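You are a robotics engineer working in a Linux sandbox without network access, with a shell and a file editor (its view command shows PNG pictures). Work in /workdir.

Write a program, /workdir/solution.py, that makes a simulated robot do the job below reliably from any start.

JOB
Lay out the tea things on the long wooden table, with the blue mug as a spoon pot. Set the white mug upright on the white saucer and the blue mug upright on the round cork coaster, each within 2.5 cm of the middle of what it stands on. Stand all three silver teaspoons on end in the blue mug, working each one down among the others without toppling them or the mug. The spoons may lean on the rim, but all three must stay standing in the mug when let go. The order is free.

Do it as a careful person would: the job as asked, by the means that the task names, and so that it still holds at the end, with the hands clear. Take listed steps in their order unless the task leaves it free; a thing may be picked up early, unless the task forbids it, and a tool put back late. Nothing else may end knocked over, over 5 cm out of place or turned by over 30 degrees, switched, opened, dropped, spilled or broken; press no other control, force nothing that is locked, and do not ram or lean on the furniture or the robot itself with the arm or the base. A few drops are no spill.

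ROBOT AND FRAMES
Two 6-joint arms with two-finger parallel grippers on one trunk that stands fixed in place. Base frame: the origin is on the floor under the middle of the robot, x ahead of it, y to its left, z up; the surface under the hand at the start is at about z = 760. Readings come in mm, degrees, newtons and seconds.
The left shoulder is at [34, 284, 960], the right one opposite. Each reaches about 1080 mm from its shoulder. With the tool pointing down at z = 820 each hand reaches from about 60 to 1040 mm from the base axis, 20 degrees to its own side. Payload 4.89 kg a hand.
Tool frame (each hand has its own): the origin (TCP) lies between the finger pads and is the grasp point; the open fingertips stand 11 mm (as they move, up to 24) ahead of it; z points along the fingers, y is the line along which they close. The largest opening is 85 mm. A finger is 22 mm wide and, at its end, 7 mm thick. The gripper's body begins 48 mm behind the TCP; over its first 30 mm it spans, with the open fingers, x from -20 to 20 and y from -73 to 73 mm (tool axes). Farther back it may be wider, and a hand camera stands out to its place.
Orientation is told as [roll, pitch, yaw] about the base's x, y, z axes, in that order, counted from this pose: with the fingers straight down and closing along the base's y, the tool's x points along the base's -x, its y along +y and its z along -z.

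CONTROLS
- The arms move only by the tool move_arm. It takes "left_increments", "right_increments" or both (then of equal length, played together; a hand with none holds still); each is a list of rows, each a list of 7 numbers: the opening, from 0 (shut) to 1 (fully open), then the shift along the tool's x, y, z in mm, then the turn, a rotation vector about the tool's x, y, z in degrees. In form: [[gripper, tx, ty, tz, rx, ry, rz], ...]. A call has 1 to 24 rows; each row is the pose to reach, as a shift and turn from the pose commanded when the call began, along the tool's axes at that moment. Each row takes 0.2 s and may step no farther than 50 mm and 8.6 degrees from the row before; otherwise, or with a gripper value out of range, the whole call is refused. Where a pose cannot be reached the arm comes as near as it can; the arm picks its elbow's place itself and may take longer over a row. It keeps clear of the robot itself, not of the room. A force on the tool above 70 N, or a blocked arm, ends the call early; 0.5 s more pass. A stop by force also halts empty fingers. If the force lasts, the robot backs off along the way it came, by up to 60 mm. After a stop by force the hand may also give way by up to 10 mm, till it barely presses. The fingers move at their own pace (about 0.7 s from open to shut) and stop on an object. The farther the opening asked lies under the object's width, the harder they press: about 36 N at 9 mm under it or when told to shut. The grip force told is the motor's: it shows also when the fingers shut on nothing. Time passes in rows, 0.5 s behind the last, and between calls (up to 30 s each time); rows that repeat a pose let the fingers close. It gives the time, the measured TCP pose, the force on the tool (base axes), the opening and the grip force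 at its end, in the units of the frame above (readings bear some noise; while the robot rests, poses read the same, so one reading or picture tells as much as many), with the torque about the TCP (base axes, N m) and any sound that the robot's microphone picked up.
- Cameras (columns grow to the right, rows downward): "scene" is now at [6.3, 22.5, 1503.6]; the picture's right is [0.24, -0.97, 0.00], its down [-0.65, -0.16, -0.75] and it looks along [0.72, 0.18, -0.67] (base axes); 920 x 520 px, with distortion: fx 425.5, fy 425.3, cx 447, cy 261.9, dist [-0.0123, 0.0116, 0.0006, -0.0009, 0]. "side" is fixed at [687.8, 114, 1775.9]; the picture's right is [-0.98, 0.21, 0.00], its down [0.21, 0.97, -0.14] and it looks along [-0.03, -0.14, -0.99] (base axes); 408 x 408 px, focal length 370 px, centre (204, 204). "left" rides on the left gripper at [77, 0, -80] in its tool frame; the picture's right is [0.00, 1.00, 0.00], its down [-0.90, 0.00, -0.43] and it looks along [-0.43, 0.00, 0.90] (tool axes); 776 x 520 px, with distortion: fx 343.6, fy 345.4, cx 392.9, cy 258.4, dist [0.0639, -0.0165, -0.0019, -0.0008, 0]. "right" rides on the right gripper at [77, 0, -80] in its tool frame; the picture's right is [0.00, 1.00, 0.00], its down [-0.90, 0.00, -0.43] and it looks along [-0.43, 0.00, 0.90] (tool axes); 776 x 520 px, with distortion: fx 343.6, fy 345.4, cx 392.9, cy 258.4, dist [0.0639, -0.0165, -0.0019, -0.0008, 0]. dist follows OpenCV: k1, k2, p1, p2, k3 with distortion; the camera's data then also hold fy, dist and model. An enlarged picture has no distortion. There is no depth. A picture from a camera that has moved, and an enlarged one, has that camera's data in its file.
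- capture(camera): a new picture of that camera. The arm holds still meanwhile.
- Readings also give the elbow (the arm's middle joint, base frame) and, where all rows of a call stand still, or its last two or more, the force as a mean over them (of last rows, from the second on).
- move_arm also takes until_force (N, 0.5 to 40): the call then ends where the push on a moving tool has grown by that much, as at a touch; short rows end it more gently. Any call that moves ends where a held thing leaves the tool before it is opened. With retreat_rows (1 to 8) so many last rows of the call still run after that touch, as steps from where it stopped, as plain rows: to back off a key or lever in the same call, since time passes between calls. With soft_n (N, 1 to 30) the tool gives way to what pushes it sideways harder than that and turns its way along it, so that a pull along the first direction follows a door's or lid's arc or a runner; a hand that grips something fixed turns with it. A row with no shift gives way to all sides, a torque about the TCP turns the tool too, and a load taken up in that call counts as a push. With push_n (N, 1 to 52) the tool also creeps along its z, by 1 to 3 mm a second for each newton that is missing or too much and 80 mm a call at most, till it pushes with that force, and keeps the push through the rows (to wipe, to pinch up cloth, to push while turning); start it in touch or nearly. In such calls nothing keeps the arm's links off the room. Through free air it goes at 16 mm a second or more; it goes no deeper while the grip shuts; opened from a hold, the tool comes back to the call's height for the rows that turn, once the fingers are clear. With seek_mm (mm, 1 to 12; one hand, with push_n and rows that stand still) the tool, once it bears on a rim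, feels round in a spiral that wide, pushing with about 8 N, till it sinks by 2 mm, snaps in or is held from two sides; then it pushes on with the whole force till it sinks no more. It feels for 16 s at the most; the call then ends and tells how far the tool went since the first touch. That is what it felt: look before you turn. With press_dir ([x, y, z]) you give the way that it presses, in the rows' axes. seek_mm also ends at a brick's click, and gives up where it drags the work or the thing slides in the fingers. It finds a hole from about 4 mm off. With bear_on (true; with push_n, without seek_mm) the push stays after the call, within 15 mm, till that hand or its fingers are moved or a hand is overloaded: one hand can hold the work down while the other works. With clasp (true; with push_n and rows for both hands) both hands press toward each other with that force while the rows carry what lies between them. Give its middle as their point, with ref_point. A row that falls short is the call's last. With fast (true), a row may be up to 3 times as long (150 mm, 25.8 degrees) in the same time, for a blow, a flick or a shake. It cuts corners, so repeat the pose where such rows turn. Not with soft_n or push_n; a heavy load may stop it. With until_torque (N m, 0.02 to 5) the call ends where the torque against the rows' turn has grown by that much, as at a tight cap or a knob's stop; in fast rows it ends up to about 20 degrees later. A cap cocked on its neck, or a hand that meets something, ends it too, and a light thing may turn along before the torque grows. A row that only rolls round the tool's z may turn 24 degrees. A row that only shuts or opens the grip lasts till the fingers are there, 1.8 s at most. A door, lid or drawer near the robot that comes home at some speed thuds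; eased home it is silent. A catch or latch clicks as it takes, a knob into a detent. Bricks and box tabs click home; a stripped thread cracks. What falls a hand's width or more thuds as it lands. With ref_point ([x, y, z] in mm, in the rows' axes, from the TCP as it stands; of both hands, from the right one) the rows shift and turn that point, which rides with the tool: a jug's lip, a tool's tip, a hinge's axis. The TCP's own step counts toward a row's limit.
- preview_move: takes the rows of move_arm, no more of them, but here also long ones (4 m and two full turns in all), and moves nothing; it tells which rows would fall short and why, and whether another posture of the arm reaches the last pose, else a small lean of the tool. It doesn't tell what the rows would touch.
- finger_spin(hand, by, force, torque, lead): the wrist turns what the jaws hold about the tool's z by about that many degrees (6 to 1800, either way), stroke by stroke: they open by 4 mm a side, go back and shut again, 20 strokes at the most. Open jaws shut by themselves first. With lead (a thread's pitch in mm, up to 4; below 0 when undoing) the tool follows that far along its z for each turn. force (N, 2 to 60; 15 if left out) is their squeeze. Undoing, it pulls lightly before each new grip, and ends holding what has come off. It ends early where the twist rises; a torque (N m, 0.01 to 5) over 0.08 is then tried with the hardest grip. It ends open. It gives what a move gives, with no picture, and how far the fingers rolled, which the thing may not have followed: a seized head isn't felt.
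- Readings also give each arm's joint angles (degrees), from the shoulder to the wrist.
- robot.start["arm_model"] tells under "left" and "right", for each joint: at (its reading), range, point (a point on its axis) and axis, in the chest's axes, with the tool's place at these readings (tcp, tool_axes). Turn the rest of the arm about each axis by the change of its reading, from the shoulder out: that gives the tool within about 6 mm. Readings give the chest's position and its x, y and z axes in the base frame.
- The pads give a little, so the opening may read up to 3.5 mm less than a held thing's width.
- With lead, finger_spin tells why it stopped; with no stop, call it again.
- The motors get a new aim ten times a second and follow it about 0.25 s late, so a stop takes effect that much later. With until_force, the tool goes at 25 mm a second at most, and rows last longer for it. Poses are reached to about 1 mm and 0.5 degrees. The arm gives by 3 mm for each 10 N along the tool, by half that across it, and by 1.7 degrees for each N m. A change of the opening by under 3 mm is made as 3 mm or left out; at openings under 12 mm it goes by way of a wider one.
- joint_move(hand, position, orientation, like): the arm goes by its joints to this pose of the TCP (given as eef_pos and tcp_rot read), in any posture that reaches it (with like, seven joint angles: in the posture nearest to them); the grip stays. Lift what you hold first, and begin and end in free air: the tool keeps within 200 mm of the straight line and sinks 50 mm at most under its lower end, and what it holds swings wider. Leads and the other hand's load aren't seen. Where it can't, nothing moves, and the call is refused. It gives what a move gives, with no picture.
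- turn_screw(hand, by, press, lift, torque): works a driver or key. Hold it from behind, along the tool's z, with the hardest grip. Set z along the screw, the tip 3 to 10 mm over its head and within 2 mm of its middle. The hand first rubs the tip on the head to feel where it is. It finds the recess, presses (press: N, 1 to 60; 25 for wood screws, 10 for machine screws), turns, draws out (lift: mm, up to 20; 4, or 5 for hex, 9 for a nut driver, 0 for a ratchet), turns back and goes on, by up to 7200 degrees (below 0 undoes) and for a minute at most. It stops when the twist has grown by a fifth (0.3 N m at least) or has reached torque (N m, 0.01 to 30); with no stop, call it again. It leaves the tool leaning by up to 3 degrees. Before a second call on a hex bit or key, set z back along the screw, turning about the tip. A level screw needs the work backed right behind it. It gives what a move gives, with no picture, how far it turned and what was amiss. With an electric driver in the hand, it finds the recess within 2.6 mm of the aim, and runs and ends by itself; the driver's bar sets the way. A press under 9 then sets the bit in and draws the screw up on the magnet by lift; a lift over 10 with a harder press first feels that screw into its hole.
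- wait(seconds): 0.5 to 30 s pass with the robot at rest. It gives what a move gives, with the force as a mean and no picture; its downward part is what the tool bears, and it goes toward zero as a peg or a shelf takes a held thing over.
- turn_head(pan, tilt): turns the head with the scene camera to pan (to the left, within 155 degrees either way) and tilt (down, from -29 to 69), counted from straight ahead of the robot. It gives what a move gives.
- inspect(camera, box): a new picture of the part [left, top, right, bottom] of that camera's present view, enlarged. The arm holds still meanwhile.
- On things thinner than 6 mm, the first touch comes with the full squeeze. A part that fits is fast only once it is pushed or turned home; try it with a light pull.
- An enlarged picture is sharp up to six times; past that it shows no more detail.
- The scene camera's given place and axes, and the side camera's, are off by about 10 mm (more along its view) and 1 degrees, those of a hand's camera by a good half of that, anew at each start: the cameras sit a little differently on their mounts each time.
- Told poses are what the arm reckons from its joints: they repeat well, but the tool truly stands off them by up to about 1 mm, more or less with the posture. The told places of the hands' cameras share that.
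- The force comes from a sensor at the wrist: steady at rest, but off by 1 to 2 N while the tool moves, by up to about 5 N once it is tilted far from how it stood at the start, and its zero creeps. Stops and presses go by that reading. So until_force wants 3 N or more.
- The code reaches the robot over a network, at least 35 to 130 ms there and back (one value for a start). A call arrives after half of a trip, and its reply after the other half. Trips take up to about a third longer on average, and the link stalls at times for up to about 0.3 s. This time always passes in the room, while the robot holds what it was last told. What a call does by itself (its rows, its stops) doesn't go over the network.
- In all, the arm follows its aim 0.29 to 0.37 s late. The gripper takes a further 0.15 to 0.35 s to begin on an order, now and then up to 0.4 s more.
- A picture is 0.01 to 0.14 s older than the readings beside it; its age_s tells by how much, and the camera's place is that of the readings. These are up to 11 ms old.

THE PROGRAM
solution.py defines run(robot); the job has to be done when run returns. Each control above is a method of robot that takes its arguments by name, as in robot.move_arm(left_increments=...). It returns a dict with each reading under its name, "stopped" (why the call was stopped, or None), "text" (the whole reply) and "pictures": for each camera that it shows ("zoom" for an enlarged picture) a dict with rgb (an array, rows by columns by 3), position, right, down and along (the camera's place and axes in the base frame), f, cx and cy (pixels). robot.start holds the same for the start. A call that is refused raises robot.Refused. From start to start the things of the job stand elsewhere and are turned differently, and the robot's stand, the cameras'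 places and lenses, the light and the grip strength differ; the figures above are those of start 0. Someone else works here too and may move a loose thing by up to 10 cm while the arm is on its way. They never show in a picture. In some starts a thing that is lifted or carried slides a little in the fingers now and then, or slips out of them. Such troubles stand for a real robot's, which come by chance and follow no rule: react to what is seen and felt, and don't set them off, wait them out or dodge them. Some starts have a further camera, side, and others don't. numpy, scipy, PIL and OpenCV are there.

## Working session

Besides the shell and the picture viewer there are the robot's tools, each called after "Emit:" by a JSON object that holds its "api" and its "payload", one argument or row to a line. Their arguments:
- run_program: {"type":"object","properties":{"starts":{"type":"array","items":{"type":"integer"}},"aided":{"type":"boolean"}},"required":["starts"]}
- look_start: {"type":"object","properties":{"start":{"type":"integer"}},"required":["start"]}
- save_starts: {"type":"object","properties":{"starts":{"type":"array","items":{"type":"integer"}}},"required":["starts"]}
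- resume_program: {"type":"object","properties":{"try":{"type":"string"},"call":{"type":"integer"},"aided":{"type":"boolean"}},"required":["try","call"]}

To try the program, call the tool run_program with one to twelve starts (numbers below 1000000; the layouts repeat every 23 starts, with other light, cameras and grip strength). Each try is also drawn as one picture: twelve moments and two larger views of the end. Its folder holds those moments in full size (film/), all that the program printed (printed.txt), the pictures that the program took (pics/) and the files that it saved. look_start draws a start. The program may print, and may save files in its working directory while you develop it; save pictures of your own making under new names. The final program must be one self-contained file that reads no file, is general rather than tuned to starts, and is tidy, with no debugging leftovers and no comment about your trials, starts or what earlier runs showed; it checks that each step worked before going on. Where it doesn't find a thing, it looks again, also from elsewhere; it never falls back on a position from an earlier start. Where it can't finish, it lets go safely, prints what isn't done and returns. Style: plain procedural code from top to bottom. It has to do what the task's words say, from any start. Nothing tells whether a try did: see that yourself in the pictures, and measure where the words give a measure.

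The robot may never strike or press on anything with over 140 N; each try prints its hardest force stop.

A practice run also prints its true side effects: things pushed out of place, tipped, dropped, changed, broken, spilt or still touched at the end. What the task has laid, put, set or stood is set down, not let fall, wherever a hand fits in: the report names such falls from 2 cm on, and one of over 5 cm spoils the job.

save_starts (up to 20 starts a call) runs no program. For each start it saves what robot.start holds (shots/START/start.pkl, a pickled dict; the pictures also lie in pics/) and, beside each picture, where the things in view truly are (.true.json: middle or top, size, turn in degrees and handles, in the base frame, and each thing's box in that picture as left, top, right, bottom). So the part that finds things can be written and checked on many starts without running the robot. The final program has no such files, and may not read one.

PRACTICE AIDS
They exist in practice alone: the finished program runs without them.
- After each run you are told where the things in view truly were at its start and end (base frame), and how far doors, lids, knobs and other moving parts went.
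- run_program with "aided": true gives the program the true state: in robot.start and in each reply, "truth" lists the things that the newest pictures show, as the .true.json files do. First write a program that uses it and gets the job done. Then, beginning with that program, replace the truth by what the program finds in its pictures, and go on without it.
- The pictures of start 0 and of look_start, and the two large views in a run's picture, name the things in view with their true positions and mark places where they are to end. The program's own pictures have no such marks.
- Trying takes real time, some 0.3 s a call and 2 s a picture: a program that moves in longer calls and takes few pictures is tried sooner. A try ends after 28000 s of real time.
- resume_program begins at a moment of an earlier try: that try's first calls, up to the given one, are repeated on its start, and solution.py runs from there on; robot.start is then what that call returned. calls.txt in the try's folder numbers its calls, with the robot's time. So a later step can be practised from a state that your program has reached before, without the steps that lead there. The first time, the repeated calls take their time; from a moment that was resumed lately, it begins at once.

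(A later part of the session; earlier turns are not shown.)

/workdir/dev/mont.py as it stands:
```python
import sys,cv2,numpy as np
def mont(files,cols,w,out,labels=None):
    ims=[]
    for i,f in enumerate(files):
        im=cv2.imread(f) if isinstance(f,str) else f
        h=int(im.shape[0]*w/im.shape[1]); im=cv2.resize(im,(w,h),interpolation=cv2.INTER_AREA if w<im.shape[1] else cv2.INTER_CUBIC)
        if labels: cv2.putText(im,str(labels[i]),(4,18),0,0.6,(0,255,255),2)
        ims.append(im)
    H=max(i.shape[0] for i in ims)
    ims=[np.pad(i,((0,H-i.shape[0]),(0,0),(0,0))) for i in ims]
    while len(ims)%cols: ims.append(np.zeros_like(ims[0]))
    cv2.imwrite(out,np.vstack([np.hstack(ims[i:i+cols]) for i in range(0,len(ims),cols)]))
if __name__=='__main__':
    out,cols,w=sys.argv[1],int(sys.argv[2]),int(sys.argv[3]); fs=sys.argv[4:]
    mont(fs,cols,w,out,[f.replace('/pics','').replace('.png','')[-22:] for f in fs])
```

```bash
cd /workdir && cat dev/t30.py && wc -l solution.py && grep -n "^def " solution.py
```

```text
import sys,glob,os,cv2; sys.path.insert(0,'dev')
from mont import mont
ims,labs=[],[]
for r in sys.argv[1:]:
    P=sorted(glob.glob(f'runs/{r}/pics/*.png'))
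    Z=[P[i+1] for i,p in enumerate(P[:-1]) if p.endswith('_scene.png') and not os.path.basename(p).startswith('000')]
    row=(Z+[None]*4)[:4]
    for k,z in enumerate(row):
        if z is None: ims.append(cv2.imread(Z[0])[20:400,130:800]*0); labs.append(''); continue
        ims.append(cv2.imread(z)[20:400,130:800].copy()); labs.append(f"{r[-3:]} survey {k}")
mont(ims,4,480,'dev/m1.png',labs)
1607 solution.py
46:def turn(axis, degrees):
53:def tool_axes(yaw, tilt=0.0, roll=0.0):
58:def heading(degrees):
63:def bearing(vector):
67:def wrap(degrees):
71:def flat_distance(a, b):
75:def unit(vectors):
79:def at_height(point, z):
83:def apply(matrices, vectors):
87:def inverse_kinematics(hand, p, axes):
107:def forward_kinematics(hand, q):
135:def gripper_spheres(width):
149:def placed(spheres, origin, axes):
155:def arm_spheres(hand, q, width):
162:def within_limits(q):
166:def tool_pose(hand):
171:def joints(hand):
175:def grip_width(hand):
179:def note(reply):
186:def camera_frame(view, error=None):
193:def project(view, points):
207:def sample(view, points, *layers):
216:def blank_out(view, points):
224:def ramp(values, zero, one):
228:def plane_grid(centre, half, step, z):
241:def log_chroma(rgb):
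246:def learn_colours(camera, pictures):
265:def make_view(picture):
284:def mask_robot(view):
290:def sharpness(view, points):
305:def correlate(image, kernel):
309:def scattered(rows, scores, keep, spread):
315:def outline_match(view, kind, centre, half, step, foot):
338:def round_candidates(views, kind, centre, half, foot=TABLE, slack=3.0, count=1):
354:def fit_round(views, kind, guess, half):
366:def calibrate(views, landmarks, rough):
400:def colour_share(views, points, colour):
409:def blueness(views, foot):
423:def fit_pinched(view, foot, tool):
443:def handle_bearing(views, name, foot):
452:def resting(place, yaw, overturned):
459:def handle_point(x):
464:def spoon_shape(grow):
475:def metal_map(views, centre, half):
486:def spoon_candidates(views, centre, half, count):
519:def fit_spoon(views, place, yaw, overturned):
547:def leaning_spoon(tip, rest, hollow):
556:def edge_view(view):
568:def outline_scores(view, origins, frames, sections, demand):
588:def best_outline(views, poses_of, rows, spread, sections):
603:def standing_poses(rows):
610:def find_standing(views, most):
629:def fit_held(views, expected, tool, roll):
649:def map_table(views):
671:def find_upright(views, colour, height, radius):
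683:def map_clutter(views, heights):
704:def map_value(cells, points):
709:def on_table(points):
725:def in_batches(measure, spheres, size):
731:def sphere_gap(spheres, others):
736:def spoon_spheres(spoons):
740:def room_gap(points, skip):
756:def clearance(spheres, others=NO_SPHERES, skip=None):
764:def arm_clearance(hand, q, width, others=NO_SPHERES, skip=None):
772:def arm_hull(hand, q):
780:def reachable(q):
785:def risk(gap, margin):
790:def exposure(points):
796:def free_spot(near, radius, others):
808:def route_costs(hand, corners, load):
822:def plan_route(hand, goal, load):
837:def plan_view(hand, point, busy, side=None):
864:def rim_pinches(count):
873:def plan_mug(name, target, hands, held=None):
914:def stand_height(points):
923:def face_down(spoon):
927:def spoon_grips(spoon, from_end, yaw, tilt, roll):
937:def in_frame(pose, p, axes):
942:def out_of_frame(pose, p, axes):
946:def pick_cost(hand, p, axes, others):
955:def other_spoons(spoon):
959:def plan_shift(spoon):
978:def plan_drag(spoon):
1000:def chosen_spoons(grip, choices):
1010:def insertion_cost(hand, grip, choices):
1042:def way_out(p, axes):
1048:def plan_insertion(hand, grip, guess=None):
1066:def plan_spoon():
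1082:def send(robot, hand, positions, axes, **guards):
1097:def glide(robot, hand, positions, axes=None, step=25.0, **guards):
1111:def swing(robot, hand, postures, step=42.0):
1124:def travel(robot, hand, goal, load=NO_SPHERES):
1134:def set_grip(robot, hand, width):
1139:def lower(robot, hand, p, beyond, step=2.0):
1145:def rise(robot, hand, height, **guards):
1149:def holds(hand):
1153:def high_posture(hand, x, y, z, yaw):
1158:def park(robot, hand):
1177:def snap(robot, camera, box=None):
1187:def enlarged(robot, picture, point, span):
1195:def hand_view(robot, hand, point, close):
1200:def look(robot, point, close=False):
1211:def watch(robot, hand, point, busy, side=None):
1220:def without(views, names):
1231:def locate(views, name, reach):
1245:def look_into_mug(robot, expected):
1264:def survey(robot, number):
1294:def find_all(views):
1325:def on_stand(name):
1330:def take_mug(robot, name, plan):
1349:def carry_mug(robot, name, plan):
1356:def check_pinch(robot, name, plan):
1366:def place_mug(robot, name):
1406:def find_again(robot, spoon):
1412:def take_spoon(robot, plan):
1436:def held_spheres(grip):
1441:def lay_spoon(robot, hand, grip, q):
1451:def cheapest(plans):
1455:def shift_spoon(robot, plan):
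1466:def drag_spoon(robot, spoons):
1485:def work_down(robot, hand, grip, choice):
1505:def aim_spoon(robot, hand, grip, insertion):
1523:def stand_spoon(robot, plan):
1544:def handle_spoon(robot):
1560:def let_go(robot):
1572:def left_to_do():
1581:def next_step(failures):
1588:def run(robot):
```

```bash
cd /workdir && rm -f dev/m1.png; python dev/t30.py 022_start132 022_start134 022_start137; echo "== 132"; sed -n 48,76p runs/022_start132/calls.txt | tr '\n' ';'; echo; echo "== 134"; sed -n 14,46p runs/022_start134/calls.txt | tr '\n' ';'; echo; echo "== 137"; sed -n 60,300p runs/022_start137/calls.txt | tr '\n' ';'
```

```text
== 132
48 105.2 s move_arm;49 106.8 s move_arm;50 108.7 s move_arm;51 108.8 s inspect;52 108.9 s capture;53 109.0 s capture;54 114.0 s move_arm;55 116.5 s move_arm;56 122.6 s move_arm;57 122.7 s inspect;58 122.8 s capture;59 122.9 s capture;60 124.0 s move_arm;61 127.3 s move_arm;62 129.1 s move_arm;63 134.6 s move_arm;64 135.8 s move_arm;65 135.8 s capture;66 136.0 s inspect;67 136.2 s capture;68 136.3 s capture;69 138.7 s move_arm;70 140.2 s move_arm;71 142.2 s move_arm;72 146.6 s move_arm;73 152.2 s move_arm;74 153.3 s turn_head;75 153.4 s capture;76 153.5 s inspect;
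== 134
14 19.9 s move_arm;15 20.0 s capture;16 22.8 s move_arm;17 22.8 s capture;18 25.5 s move_arm;19 25.6 s capture;20 28.9 s move_arm;21 30.9 s move_arm;22 30.9 s capture;23 34.1 s move_arm;24 34.1 s capture;25 37.3 s move_arm;26 37.4 s capture;27 40.5 s move_arm;28 40.6 s capture;29 43.6 s move_arm;30 43.6 s capture;31 46.2 s move_arm;32 46.2 s capture;33 49.6 s move_arm;34 83.0 s move_arm;35 88.5 s move_arm;36 88.6 s inspect;37 88.7 s capture;38 88.8 s capture;39 89.9 s move_arm;40 92.2 s move_arm;41 94.1 s move_arm;42 98.6 s move_arm;43 104.3 s move_arm;44 105.4 s turn_head;45 105.4 s capture;46 105.5 s inspect;
== 137
60 124.1 s capture;61 125.1 s move_arm;62 128.4 s move_arm;63 130.1 s move_arm;64 135.6 s move_arm;65 138.3 s move_arm;66 138.3 s capture;67 138.5 s inspect;68 138.6 s capture;69 138.7 s capture;70 140.1 s move_arm;71 143.1 s move_arm;72 144.6 s move_arm;73 146.4 s move_arm;74 146.5 s inspect;75 146.6 s capture;76 146.7 s capture;77 153.8 s move_arm;78 157.4 s move_arm;79 161.5 s move_arm;80 161.5 s inspect;81 161.6 s capture;82 161.7 s capture;83 163.9 s move_arm;84 167.5 s move_arm;85 168.4 s move_arm;86 169.9 s move_arm;87 171.4 s move_arm;88 178.2 s move_arm;89 181.9 s move_arm;90 181.9 s inspect;91 182.1 s capture;92 182.1 s inspect;93 183.7 s move_arm;94 184.6 s move_arm;95 190.1 s move_arm;96 192.8 s move_arm;97 194.2 s move_arm;98 197.7 s move_arm;99 201.6 s move_arm;100 201.7 s capture;101 201.7 s inspect;102 204.4 s move_arm;103 204.4 s capture;104 204.5 s inspect;105 204.6 s inspect;106 212.8 s move_arm;107 215.6 s move_arm;108 220.0 s move_arm;109 220.1 s inspect;110 220.2 s capture;111 220.3 s capture;112 222.4 s move_arm;113 226.2 s move_arm;114 227.1 s move_arm;115 228.8 s move_arm;116 230.4 s move_arm;117 232.3 s move_arm;118 236.9 s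 move_arm;119 242.1 s move_arm;120 243.2 s turn_head;121 243.2 s capture;122 243.3 s inspect;123 245.4 s move_arm;124 245.4 s capture;125 248.5 s move_arm;126 248.6 s capture;127 251.7 s move_arm;128 251.7 s capture;129 254.8 s move_arm;130 254.8 s capture;131 257.6 s move_arm;132 257.6 s capture;133 260.1 s move_arm;134 260.1 s capture;135 263.1 s move_arm;136 265.1 s move_arm;137 265.2 s capture;138 268.3 s move_arm;139 268.3 s capture;140 271.4 s move_arm;141 271.5 s capture;142 274.6 s move_arm;143 274.6 s capture;144 277.5 s move_arm;145 277.6 s capture;146 280.1 s move_arm;147 280.1 s capture;148 282.8 s move_arm;149 313.5 s move_arm;150 313.5 s capture;151 313.6 s inspect;152 319.3 s move_arm;153 319.4 s capture;154 319.4 s inspect;155 319.5 s inspect;156 326.9 s move_arm;157 333.2 s move_arm;158 337.6 s move_arm;159 337.6 s inspect;160 338.0 s capture;161 338.1 s capture;162 340.2 s move_arm;163 344.0 s move_arm;164 344.9 s move_arm;165 346.6 s move_arm;166 348.0 s move_arm;167 349.9 s move_arm;168 354.5 s move_arm;169 359.3 s move_arm;170 360.4 s turn_head;171 360.5 s capture;172 360.5 s inspect;173 362.6 s move_arm;174 362.7 s capture;175 365.8 s move_arm;176 365.8 s capture;177 368.9 s move_arm;178 368.9 s capture;179 372.0 s move_arm;180 372.1 s capture;181 375.0 s move_arm;182 375.0 s capture;183 377.5 s move_arm;184 377.6 s capture;185 379.7 s move_arm;186 381.9 s move_arm;187 382.0 s capture;188 385.1 s move_arm;189 385.1 s capture;190 388.2 s move_arm;191 388.2 s capture;192 391.3 s move_arm;193 391.4 s capture;194 394.3 s move_arm;195 394.3 s capture;196 396.8 s move_arm;197 396.9 s capture;198 399.0 s move_arm;199 431.5 s move_arm;200 431.5 s capture;201 431.6 s inspect;202 435.9 s move_arm;203 436.0 s capture;204 436.1 s inspect;205 436.1 s inspect;206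 443.6 s move_arm;207 447.1 s move_arm;208 451.4 s move_arm;209 451.4 s inspect;210 451.5 s capture;211 453.7 s move_arm;212 457.4 s move_arm;213 458.4 s move_arm;214 460.0 s move_arm;215 461.5 s move_arm;216 463.4 s move_arm;217 468.1 s move_arm;218 472.5 s move_arm;219 473.6 s turn_head;220 473.7 s capture;221 473.7 s inspect;222 475.6 s move_arm;223 475.7 s capture;224 478.9 s move_arm;225 478.9 s capture;226 482.0 s move_arm;227 482.1 s capture;228 485.1 s move_arm;229 485.2 s capture;230 488.1 s move_arm;231 488.1 s capture;232 490.8 s move_arm;233 490.8 s capture;234 494.1 s move_arm;235 496.0 s move_arm;236 496.0 s capture;237 499.3 s move_arm;238 499.3 s capture;239 502.4 s move_arm;240 502.5 s capture;241 505.6 s move_arm;242 505.6 s capture;243 508.3 s move_arm;244 508.4 s capture;245 510.9 s move_arm;246 510.9 s capture;247 514.2 s move_arm;248 543.4 s move_arm;249 543.4 s capture;250 543.4 s inspect;251 548.0 s move_arm;252 548.0 s capture;253 548.1 s inspect;254 548.1 s inspect;255 553.8 s move_arm;256 557.2 s move_arm;257 557.2 s inspect;258 557.3 s capture;259 559.3 s move_arm;260 563.6 s move_arm;261 568.1 s move_arm;262 569.2 s move_arm;263 571.0 s move_arm;264 576.2 s move_arm;265 577.3 s turn_head;266 577.3 s capture;267 577.4 s inspect;268 579.5 s move_arm;269 579.5 s capture;270 582.6 s move_arm;271 582.6 s capture;272 585.8 s move_arm;273 585.8 s capture;274 588.9 s move_arm;275 589.0 s capture;276 591.9 s move_arm;277 591.9 s capture;278 594.5 s move_arm;279 594.5 s capture;280 597.3 s move_arm;281 599.4 s move_arm;282 599.4 s capture;283 602.5 s move_arm;284 602.5 s capture;285 605.8 s move_arm;286 605.8 s capture;287 608.9 s move_arm;288 609.0 s capture;289 611.9 s move_arm;290 611.9 s capture;291 614.4 s move_arm;292 614.5 s capture;293 617.2 s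 move_arm;294 646.5 s move_arm;295 646.5 s capture;296 646.5 s inspect;297 651.5 s move_arm;298 651.5 s capture;299 651.6 s inspect;300 651.6 s inspect;
```

```bash
cd /workdir && sed -n 1325,1607p solution.py
```

```text
def on_stand(name):
    stand = STAND_OF[name]
    return name in things and stand in things and flat_distance(things[name], things[stand]) < 15


def take_mug(robot, name, plan):
    """Pinch a mug's rim. Tells whether the hand has it."""
    hand, planned = plan["hand"], things[name]
    park(robot, hand)
    watch(robot, OTHER[hand], plan["target"], np.vstack([plan["hover"], plan["q"][::2]]))
    opening[hand] = PINCH_OPEN
    if not travel(robot, hand, plan["hover"]):
        return False
    if not locate(look(robot, planned + MUG_HEIGHT * UP), name, 20) or flat_distance(things[name], planned) > 12:
        return False
    pinch = plan["p"][0] + things[name] - planned
    glide(robot, hand, pinch + (PINCH_HOVER - 15) * UP, plan["axes"][0])
    if lower(robot, hand, pinch, 0, step=4) > 4:
        return False
    set_grip(robot, hand, 0)
    plan["p"][1] += things[name] - planned
    return holds(hand)


def carry_mug(robot, name, plan):
    """Carry the held mug to just over its target. Tells whether it is still in the hand."""
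    stopped = glide(robot, plan["hand"], plan["p"][1:-1], plan["axes"][1:-1], step=18)
    things[name], handles[name] = plan["target"] + plan["p"][-2] - plan["p"][-1], plan["handle"]
    return holds(plan["hand"]) and not stopped


def check_pinch(robot, name, plan):
    """The tool's pose in the frame of the held mug: the planned one, unless the mug is seen to have slid."""
    tool = tool_pose(plan["hand"])
    foot, lean, contrast = fit_pinched(make_view(snap(robot, plan["hand"])), things[name], tool)
    if contrast < 0.35 or (flat_distance(foot, things[name]) < 13 and lean[2, 2] > np.cos(np.radians(6.5))):
        return plan["held"]
    things[name] = foot
    return in_frame((foot, lean @ turn("z", handles[name])), *tool)


def place_mug(robot, name):
    """Set a mug on its stand. Tells whether that worked.

    Where no one grip reaches both, or the stand doesn't show and may be under the mug, it is set aside first.
    """
    stand = STAND_OF[name]
    aside = free_spot((things[name] + things.get(stand, AREA_MIDDLE)) / 2, 85, spoon_spheres(lying))
    plan = plan_mug(name, at_height(things[stand], STAND_TOP), HANDS) if stand in things else None
    plan = plan or plan_mug(name, aside, HANDS)
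    if plan is None or not take_mug(robot, name, plan) or not carry_mug(robot, name, plan):
        return False
    hand, target = plan["hand"], plan["target"]
    for _ in range(4):
        held = check_pinch(robot, name, plan)
        # The stand may have been moved meanwhile. Where it hasn't, the mug may well hide it.
        if target is not aside and locate(look(robot, target), stand, 130):
            target = at_height(things[stand], STAND_TOP)
        if held is plan["held"] and flat_distance(target, plan["target"]) < 8:
            break
        plan = plan_mug(name, target, [hand], held) or plan_mug(name, aside, [hand], held)
        if plan is None or not carry_mug(robot, name, plan):
            return False
        target = plan["target"]
    rest = plan["p"][-1] + target - plan["target"]
    glide(robot, hand, rest + 16 * UP, plan["axes"][-1], step=4, until_force=3.0)
    lower(robot, hand, rest, 10)
    set_grip(robot, hand, PINCH_OPEN - 4)
    rise(robot, hand, PINCH_HOVER, step=12)
    things[name] = target
    # A stand that didn't show, and spoons that were in the blue mug already, call for a new survey.
    if stand not in things or standing:
        return False
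    return locate(look(robot, target + MUG_HEIGHT / 2 * UP), name, 20) and (target is aside or on_stand(name))


# ---------------------------------------------------------------- the spoons

ON_EDGE = 4.8                               # a handle that reads thinner has rolled between the pads


def find_again(robot, spoon):
    """A lying spoon's pose as seen from close by, or None if it has gone."""
    found, contrast = fit_spoon(look(robot, spoon[0]), spoon[0], bearing(spoon[1][:, 0]), face_down(spoon))
    return found if contrast > 0.3 else None


def take_spoon(robot, plan):
    """Pick up a lying spoon. Tells whether the hand has it."""
    hand, planned = plan["hand"], plan["spoon"]
    opening[hand] = 50.0
    misses.append(planned[0])
    spoon = find_again(robot, planned) if travel(robot, hand, plan["q"][0]) else None
    if spoon is None:
        return False
    p, axes = out_of_frame(spoon, *plan["grip"])
    opening[hand] = SPOON_OPEN
    glide(robot, hand, [p + 60 * UP, p + 55 * UP, p + 26 * UP], axes, step=10)
    height = lower(robot, hand, p, 8)
    if abs(height) > 3.5:
        return False
    rise(robot, hand, 1.0)
    set_grip(robot, hand, 0)
    if not holds(hand) or grip_width(hand) < ON_EDGE:
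        return False
    misses.pop()
    lying[:] = [other for other in lying if other is not planned]
    rise(robot, hand, 35, step=10)
    return holds(hand)


def held_spheres(grip):
    """The spheres of a held spoon in the tool's frame."""
    return placed(SPOON_SPHERES, *in_frame(grip, np.zeros(3), np.eye(3)))


def lay_spoon(robot, hand, grip, q):
    """Lay the held spoon on the table; q ends with the postures just over the place and at it."""
    if not holds(hand) or not travel(robot, hand, q[-2], held_spheres(grip)) or not holds(hand):
        return False
    lower(robot, hand, forward_kinematics(hand, q[-1])[0], 5)
    set_grip(robot, hand, SPOON_OPEN)
    rise(robot, hand, SPOON_HOVER, step=12)
    return True


def cheapest(plans):
    return min(filter(None, plans), key=lambda plan: plan["cost"], default=None)


def shift_spoon(robot, plan):
    """Lay a spoon that can't be taken for the mug at a handier place. Tells whether that worked."""
    hand = plan["hand"]
    park(robot, OTHER[hand])
    if not take_spoon(robot, plan) or not lay_spoon(robot, hand, plan["grip"], plan["q_laid"]):
        return False
    spoon = find_again(robot, resting(plan["target"], plan["yaw"], face_down(plan["spoon"])))
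    lying.extend([spoon] if spoon else [])
    return spoon is not None


def drag_spoon(robot, spoons):
    """Draw one of these spoons, which the fingers can't get round, into the open."""
    misses.clear()
    plan = cheapest(map(plan_drag, spoons))
    if plan is None:
        return
    hand = plan["hand"]
    park(robot, OTHER[hand])
    opening[hand] = 3.0
    spoon = find_again(robot, plan["spoon"]) if travel(robot, hand, plan["hover"]) else None
    if spoon is not None:
        p = plan["p"] + at_height(spoon[0] - plan["spoon"][0], 0)
        glide(robot, hand, p + 35 * UP, plan["axes"], step=10)
        lower(robot, hand, p, 10)
        here = tool_pose(hand)[0]
        glide(robot, hand, [here, here, here + plan["way"]], step=8, push_n=6.0, press_dir=(-UP @ plan["axes"]).tolist())
        rise(robot, hand, SPOON_HOVER, step=12)


def work_down(robot, hand, grip, choice):
    """Lower the held spoon into the mug, trying its tip beside whatever it meets, or else draw it out again.

    Tells whether it is down.
    """
    over = tool_pose(hand)[0][2]
    for ahead, aside in ((0, 0), (-6, 0), (-2, 6), (-2, -6), (5, 0)):
        nudged = choice + [0, ahead, aside, 0, 0, 0]
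        if np.hypot(*nudged[1:3]) > 25 and (ahead or aside):
            continue
        p, axes = (part[0] for part in out_of_frame(chosen_spoons(grip, nudged[None]), *grip))
        glide(robot, hand, at_height(p, tool_pose(hand)[0][2]), axes, step=4, until_force=3.0)
        height = lower(robot, hand, p, 0, step=3)
        if height < 4 or not holds(hand):
            return True
        rise(robot, hand, 5)
    rise(robot, hand, over - tool_pose(hand)[0][2], step=8)
    return False


def aim_spoon(robot, hand, grip, insertion):
    """Over the mug, see where it stands and how the spoon sits in the fingers. Tells the grip and a plan to suit."""
    mug, tool = things["blue mug"], tool_pose(hand)
    views = look(robot, mug + 150 * UP, close=True)
    if not locate(views, "blue mug", 12) or flat_distance(things["blue mug"], mug) > 10:
        return grip, None
    expected = out_of_frame(tool, *in_frame(grip, np.zeros(3), np.eye(3)))
    rolls = (90, -90) if grip_width(hand) < ON_EDGE else (0,)
    spoon, score = max((fit_held(views, expected, tool, roll) for roll in rolls), key=lambda fit: fit[1])
    slid = spoon[0] - expected[0] + (spoon[1] - expected[1]) @ SPOON_TIP
    if score > 0.05 and np.linalg.norm(slid) > 4:
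        grip = in_frame(spoon, *tool)
    insertion = plan_insertion(hand, grip, insertion["choice"])
    if insertion is None or swing(robot, hand, insertion["q"][0], 15.0) or not holds(hand):
        return grip, None
    return grip, insertion


def stand_spoon(robot, plan):
    """Stand one more spoon in the blue mug. Tells whether that worked."""
    hand, grip, insertion, mug = plan["hand"], plan["grip"], plan["insertion"], things["blue mug"]
    edge_on = insertion["spoon"][1][:, 1]
    edge_on = edge_on * np.sign(edge_on @ (ARM_BASE * MIRROR[OTHER[hand]] - mug))
    park(robot, hand)
    watch(robot, OTHER[hand], mug + 140 * UP, np.vstack([plan["q"][::2], insertion["q"][[5, 6, 0]]]), unit(edge_on + UP))
    if not take_spoon(robot, plan):
        return False
    arrived = travel(robot, hand, insertion["q"][0], held_spheres(grip)) and holds(hand)
    grip, insertion = aim_spoon(robot, hand, grip, insertion) if arrived else (grip, None)
    if insertion is None or not work_down(robot, hand, grip, insertion["choice"]):
        lay_spoon(robot, hand, grip, plan["q"])
        return False
    set_grip(robot, hand, RELEASE_OPEN)
    glide(robot, hand, way_out(*tool_pose(hand)), step=8)
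    standing.append(insertion["spoon"])
    released.append(insertion["spoon"])
    return look_into_mug(robot, len(standing))


def handle_spoon(robot):
    """Stand a spoon in the mug, or else make one easier to take. Tells whether all went as foreseen."""
    stubborn = [spoon for spoon in lying if sum(flat_distance(spoon[0], place) < 25 for place in misses) > 1]
    if not stubborn:
        plan = plan_spoon()
        if plan is not None:
            return stand_spoon(robot, plan)
        plan = cheapest(map(plan_shift, lying))
        if plan is not None:
            return shift_spoon(robot, plan)
    drag_spoon(robot, stubborn or lying)
    return False


# ---------------------------------------------------------------- the job

def let_go(robot):
    """Put down gently whatever a hand still holds, and take the hand up."""
    for hand in HANDS:
        p = tool_pose(hand)[0]
        if holds(hand) and p[2] > TABLE + 30:
            lower(robot, hand, at_height(p, TABLE), 0, step=3)
        if opening[hand] == 0:
            set_grip(robot, hand, SPOON_OPEN)
        if p[2] < TABLE + 170:
            rise(robot, hand, 70, step=12)


def left_to_do():
    """What isn't done, as far as the pictures show."""
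    left = [f"the {name} was not found" for name in KIND_OF if name not in things]
    left += [f"the {name} does not stand on the {stand}" for name, stand in STAND_OF.items() if not on_stand(name)]
    if lying or len(standing) < 3:
        left.append(f"{len(standing)} of 3 spoons are seen standing in the blue mug, {len(lying)} lying on the table")
    return left


def next_step(failures):
    """The mug that is to be placed next, or "spoon", or None. What has failed again and again is left."""
    steps = [name for name in ("white mug", "blue mug") if name in things and not on_stand(name)]
    steps += ["spoon"] if lying and "blue mug" in things else []
    return next((step for step in steps if failures.count(step) < (16 if step == "spoon" else 5)), None)


def run(robot):
    note(robot.start)
    failures, idle_looks = [], 0
    for number in range(30):
        survey(robot, number)
        step = next_step(failures) if number or len(things) == len(KIND_OF) else None
        idle_looks = 0 if step else idle_looks + 1
        if not left_to_do() or idle_looks == 3:
            break
        for _ in range(10):
            if step is None:
                break
            if not (handle_spoon(robot) if step == "spoon" else place_mug(robot, step)):
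                failures.append(step)
                break
            step = next_step(failures)
        let_go(robot)
    for hand in HANDS:
        park(robot, hand)
    print("Not done: " + "; ".join(left_to_do()) if left_to_do() else "The tea things are laid out.")
```

View /workdir/dev/m1.png

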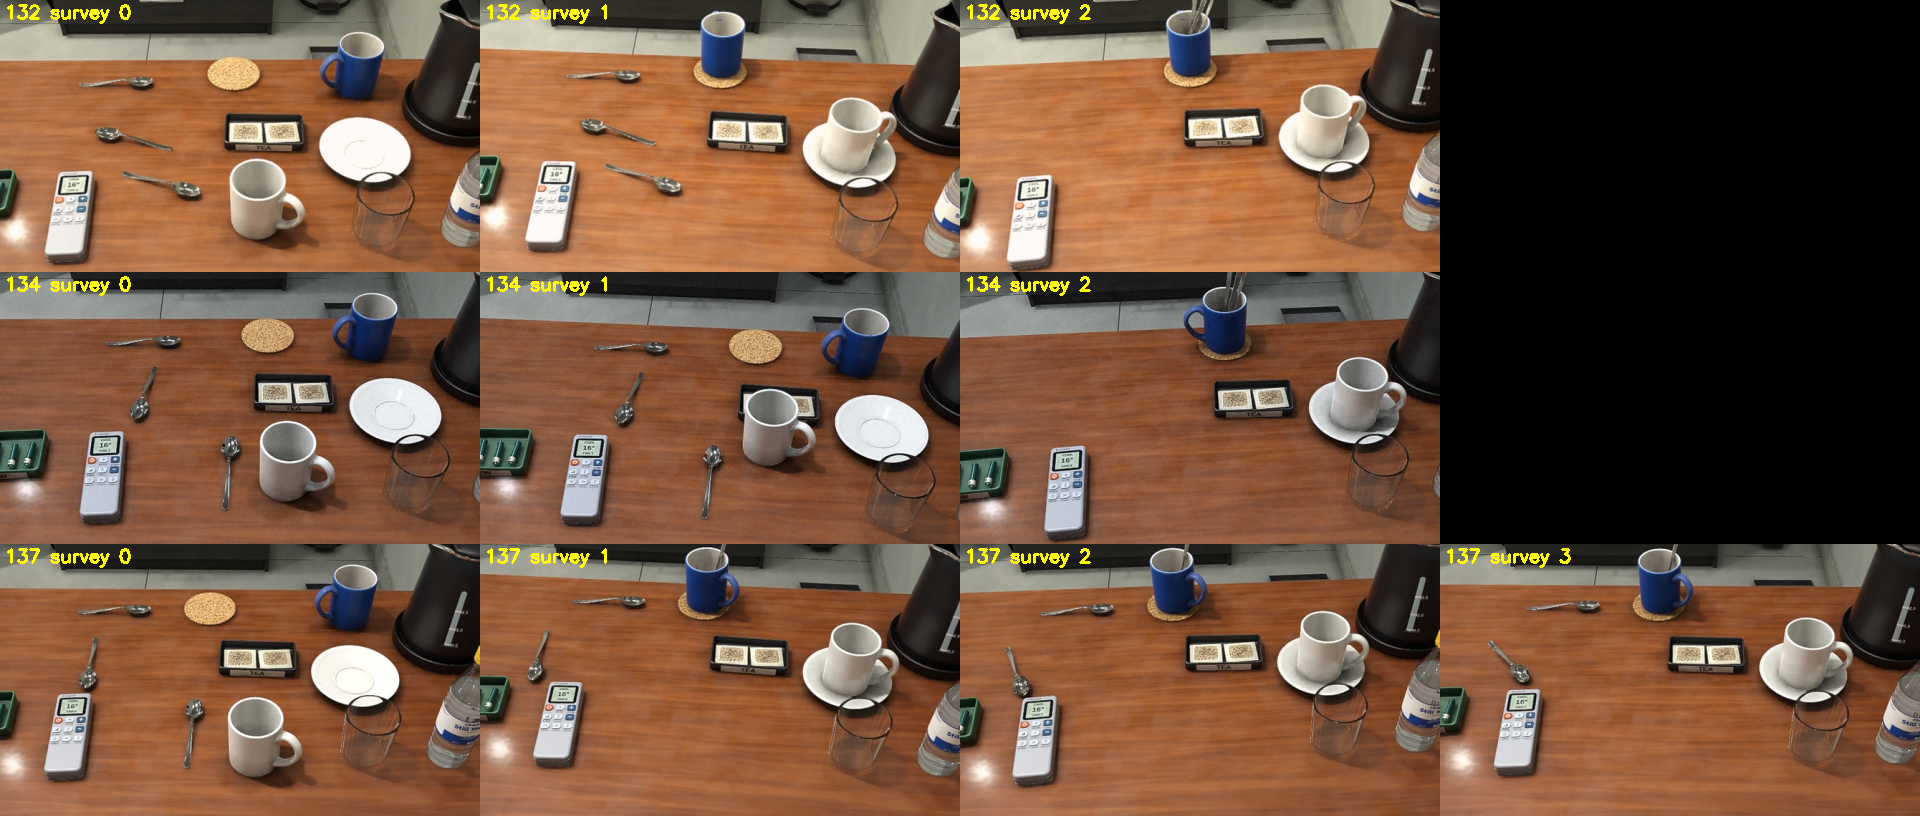

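```bash
cd /workdir && ls runs/022_start132/pics | grep png | tr '\n' ' ' | cut -c1-900; echo; ls runs/022_start134/pics | grep png | tr '\n' ' ' | cut -c1-600; echo; ls runs/022_start137/pics | grep png | tr '\n' ' ' | cut -c1-2400; echo; cat dev/mont.py; head -c 600 runs/022_start132/pics/$(ls runs/022_start132/pics | grep json | sed -n 25p)
```

```text
000_left.png 000_right.png 000_scene.png 000_side.png 007_scene.png 008_zoom.png 010_left.png 013_left.png 015_left.png 018_left.png 020_left.png 023_left.png 027_right.png 029_right.png 032_right.png 034_right.png 037_right.png 039_right.png 046_zoom.png 047_left.png 048_right.png 054_right.png 055_zoom.png 056_left.png 057_right.png 064_zoom.png 065_left.png 066_right.png 071_zoom.png 073_left.png 074_right.png 081_right.png 082_zoom.png 083_left.png 084_right.png 093_scene.png 094_zoom.png 096_left.png 098_left.png 101_left.png 103_left.png 105_left.png 108_left.png 111_right.png 113_right.png 116_right.png 118_right.png 120_right.png 122_right.png 128_zoom.png 129_left.png 138_zoom.png 139_left.png 140_right.png 141_zoom.png 151_left.png 152_zoom.png 154_right.png 155_zoom.png 156_zoom.png 161_zoom.png 162_left.png 163_right.png 171_zoom.png 172_right.png 173_zoom.png 182_left.png 18

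000_left.png 000_right.png 000_scene.png 000_side.png 007_scene.png 008_zoom.png 010_left.png 013_left.png 015_left.png 018_left.png 020_left.png 023_left.png 027_right.png 029_right.png 032_right.png 034_right.png 037_right.png 039_right.png 046_zoom.png 047_left.png 048_right.png 057_scene.png 058_zoom.png 060_left.png 062_left.png 065_left.png 067_left.png 070_left.png 072_left.png 076_right.png 078_right.png 080_right.png 083_right.png 085_right.png 087_right.png 093_zoom.png 094_left.png 095_right.png 101_right.png 102_zoom.png 103_left.png 104_right.png 110_zoom.png 111_left.png 112_righ

000_left.png 000_right.png 000_scene.png 000_side.png 007_scene.png 008_zoom.png 010_left.png 013_left.png 015_left.png 018_left.png 020_left.png 023_left.png 027_right.png 029_right.png 032_right.png 034_right.png 037_right.png 039_right.png 046_zoom.png 047_left.png 048_right.png 054_right.png 055_zoom.png 056_left.png 057_right.png 064_zoom.png 065_left.png 066_right.png 073_zoom.png 074_left.png 075_right.png 082_right.png 083_zoom.png 084_left.png 085_right.png 091_zoom.png 092_left.png 093_right.png 098_zoom.png 099_left.png 100_right.png 110_zoom.png 111_right.png 112_zoom.png 122_left.png 123_zoom.png 125_right.png 126_zoom.png 127_zoom.png 132_zoom.png 133_left.png 134_right.png 146_scene.png 147_zoom.png 149_left.png 151_left.png 153_left.png 155_left.png 158_left.png 160_left.png 163_right.png 165_right.png 168_right.png 170_right.png 172_right.png 174_right.png 178_left.png 179_zoom.png 181_right.png 182_zoom.png 183_zoom.png 188_zoom.png 189_left.png 190_right.png 201_scene.png 202_zoom.png 204_left.png 206_left.png 208_left.png 210_left.png 212_left.png 214_left.png 218_right.png 220_right.png 222_right.png 224_right.png 226_right.png 228_right.png 232_left.png 233_zoom.png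 235_right.png 236_zoom.png 237_zoom.png 241_zoom.png 242_left.png 253_scene.png 254_zoom.png 256_left.png 258_left.png 260_left.png 262_left.png 264_left.png 266_left.png 269_right.png 272_right.png 274_right.png 276_right.png 278_right.png 280_right.png 284_left.png 285_zoom.png 287_right.png 288_zoom.png 289_zoom.png 292_zoom.png 293_left.png 302_scene.png 303_zoom.png 305_left.png 307_left.png 309_left.png 311_left.png 313_left.png 315_left.png 318_right.png 320_right.png 322_right.png 325_right.png 327_right.png 329_right.png 333_left.png 334_zoom.png 336_right.png 337_zoom.png 338_zoom.png 342_zoom.png 343_left.png 344_right.png 352_zoom.png 353_left.png 354_right.png 355_zoom.png 363_left.png 364_zoom.png 366_right.png 367_zoom.png 368_zoom.png 373_zoom.png 374_left.png 375_right.png 383_zoom.png 384_left.png 385_right.png 386_zoom.png 395_left.png 396_zoom.png 398_right.png 399_zoom.png 400_zoom.png 404_scene.png 405_zoom.png 407_left.png 409_left.png 411_left.png 413_left.png 415_left.png 417_left.png 420_right.png 422_right.png 424_right.png 426_right.png 428_right.png 430_right.png 434_left.png 435_zoom.png 437_right.png 438_zoom.png 439_zoom.png 

import sys,cv2,numpy as np
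def mont(files,cols,w,out,labels=None):
    ims=[]
    for i,f in enumerate(files):
        im=cv2.imread(f) if isinstance(f,str) else f
        h=int(im.shape[0]*w/im.shape[1]); im=cv2.resize(im,(w,h),interpolation=cv2.INTER_AREA if w<im.shape[1] else cv2.INTER_CUBIC)
        if labels: cv2.putText(im,str(labels[i]),(4,18),0,0.6,(0,255,255),2)
        ims.append(im)
    H=max(i.shape[0] for i in ims)
    ims=[np.pad(i,((0,H-i.shape[0]),(0,0),(0,0))) for i in ims]
    while len(ims)%cols: ims.append(np.zeros_like(ims[0]))
    cv2.imwrite(out,np.vstack([np.hstack(ims[i:i+cols]) for i in range(0,len(ims),cols)]))
if __name__=='__main__':
    out,cols,w=sys.argv[1],int(sys.argv[2]),int(sys.argv[3]); fs=sys.argv[4:]
    mont(fs,cols,w,out,[f.replace('/pics','').replace('.png','')[-22:] for f in fs])
{"position": [699.8, -131.6, 977.1], "right": [0.8871, 0.4614, 0.0074], "down": [0.4213, -0.8164, 0.3951], "along": [0.1883, -0.3474, -0.9186], "f": 343.6, "cx": 392.9, "cy": 258.4, "fy": 345.4, "dist": [0.0639, -0.0165, -0.0019, -0.0008, 0], "model": "radial", "age_s": 0.141}
```

```bash
cd /workdir && rm -f dev/m2.png && python dev/mont.py dev/m2.png 4 480 runs/022_start132/pics/{074_right,081_right,082_zoom,083_left}.png runs/022_start134/pics/{046_zoom,047_left,048_right,058_zoom}.png runs/022_start137/pics/{133_left,189_left,242_left,293_left}.png && ls runs/022_start137/film | head -20
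```

```text
00_0s.png
01_20s.png
02_82s.png
03_108s.png
04_143s.png
05_190s.png
06_258s.png
07_355s.png
08_457s.png
09_576s.png
10_763s.png
11_859s.png
```

View /workdir/dev/m2.png

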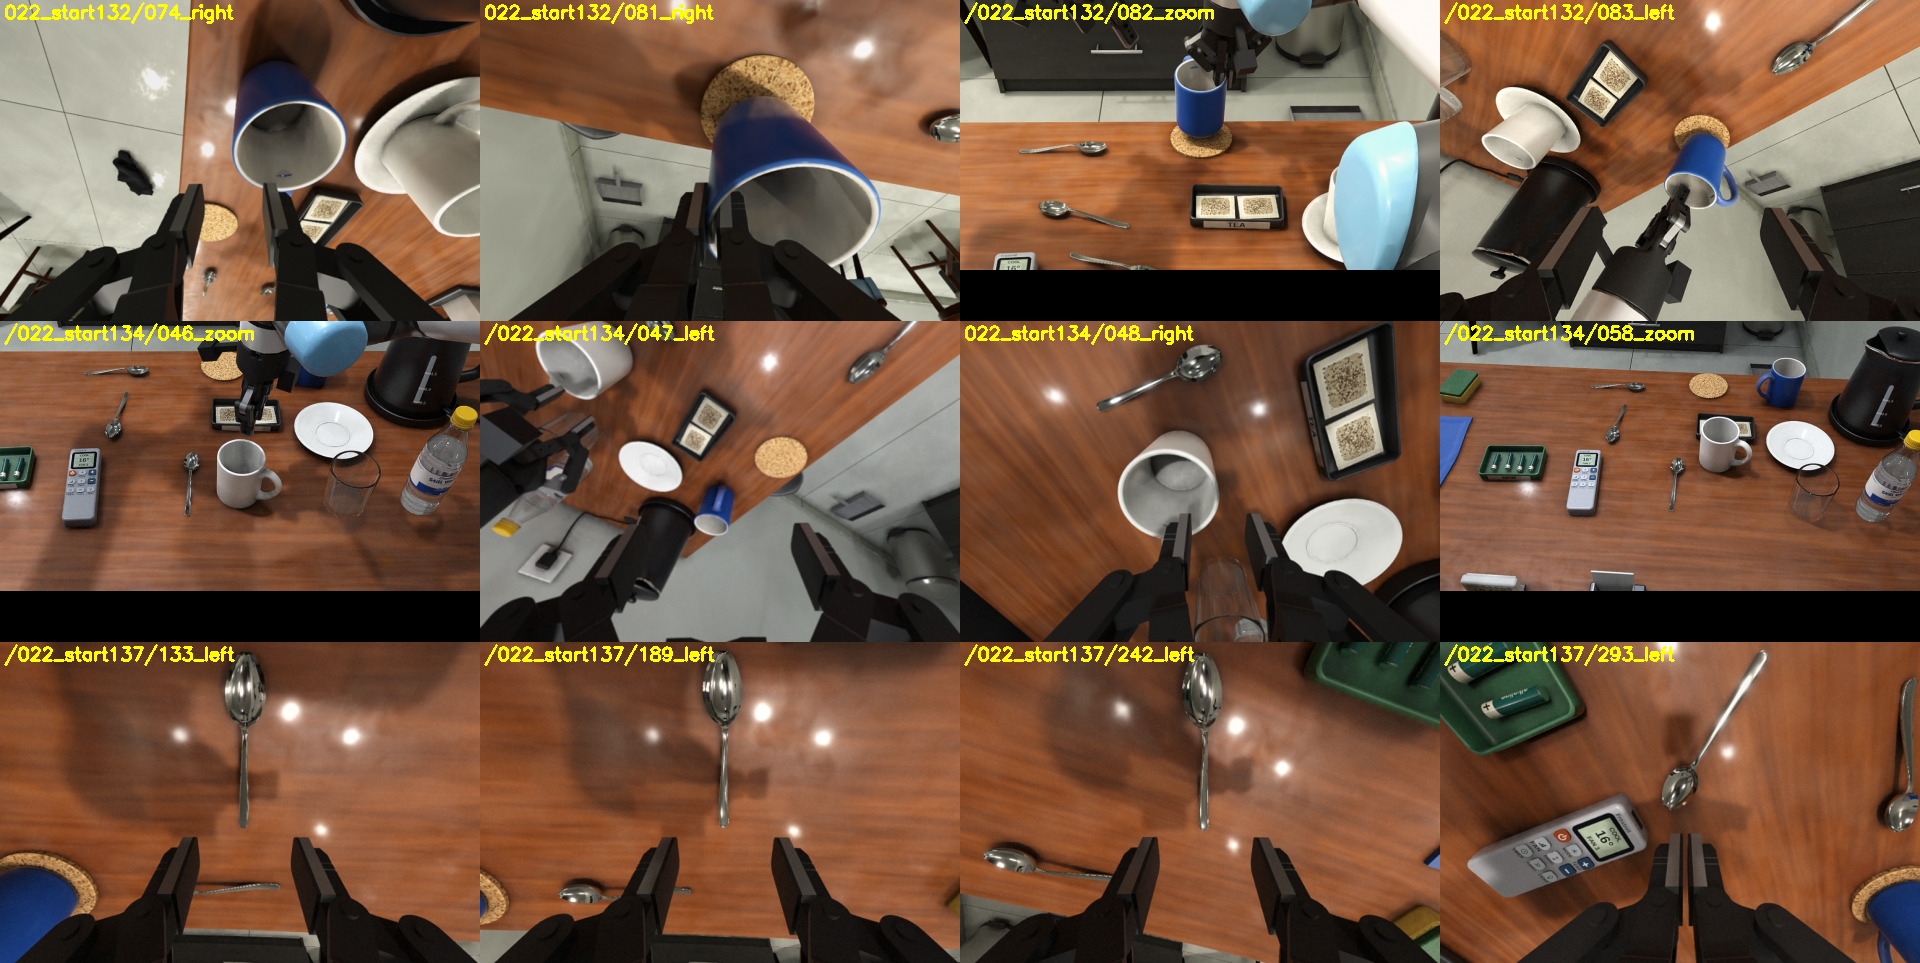

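View /workdir/runs/022_start137/film.png

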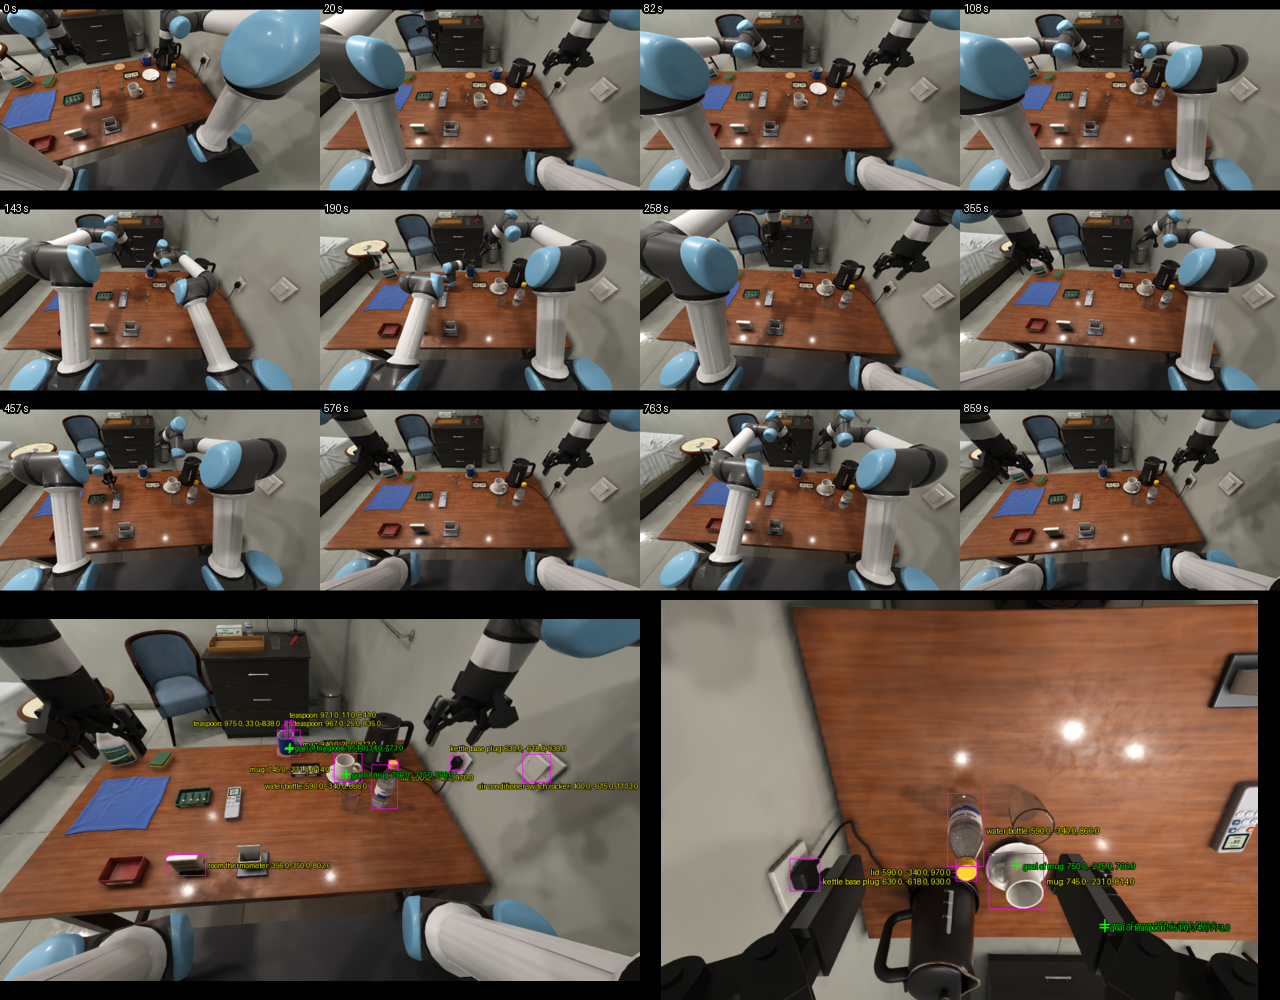

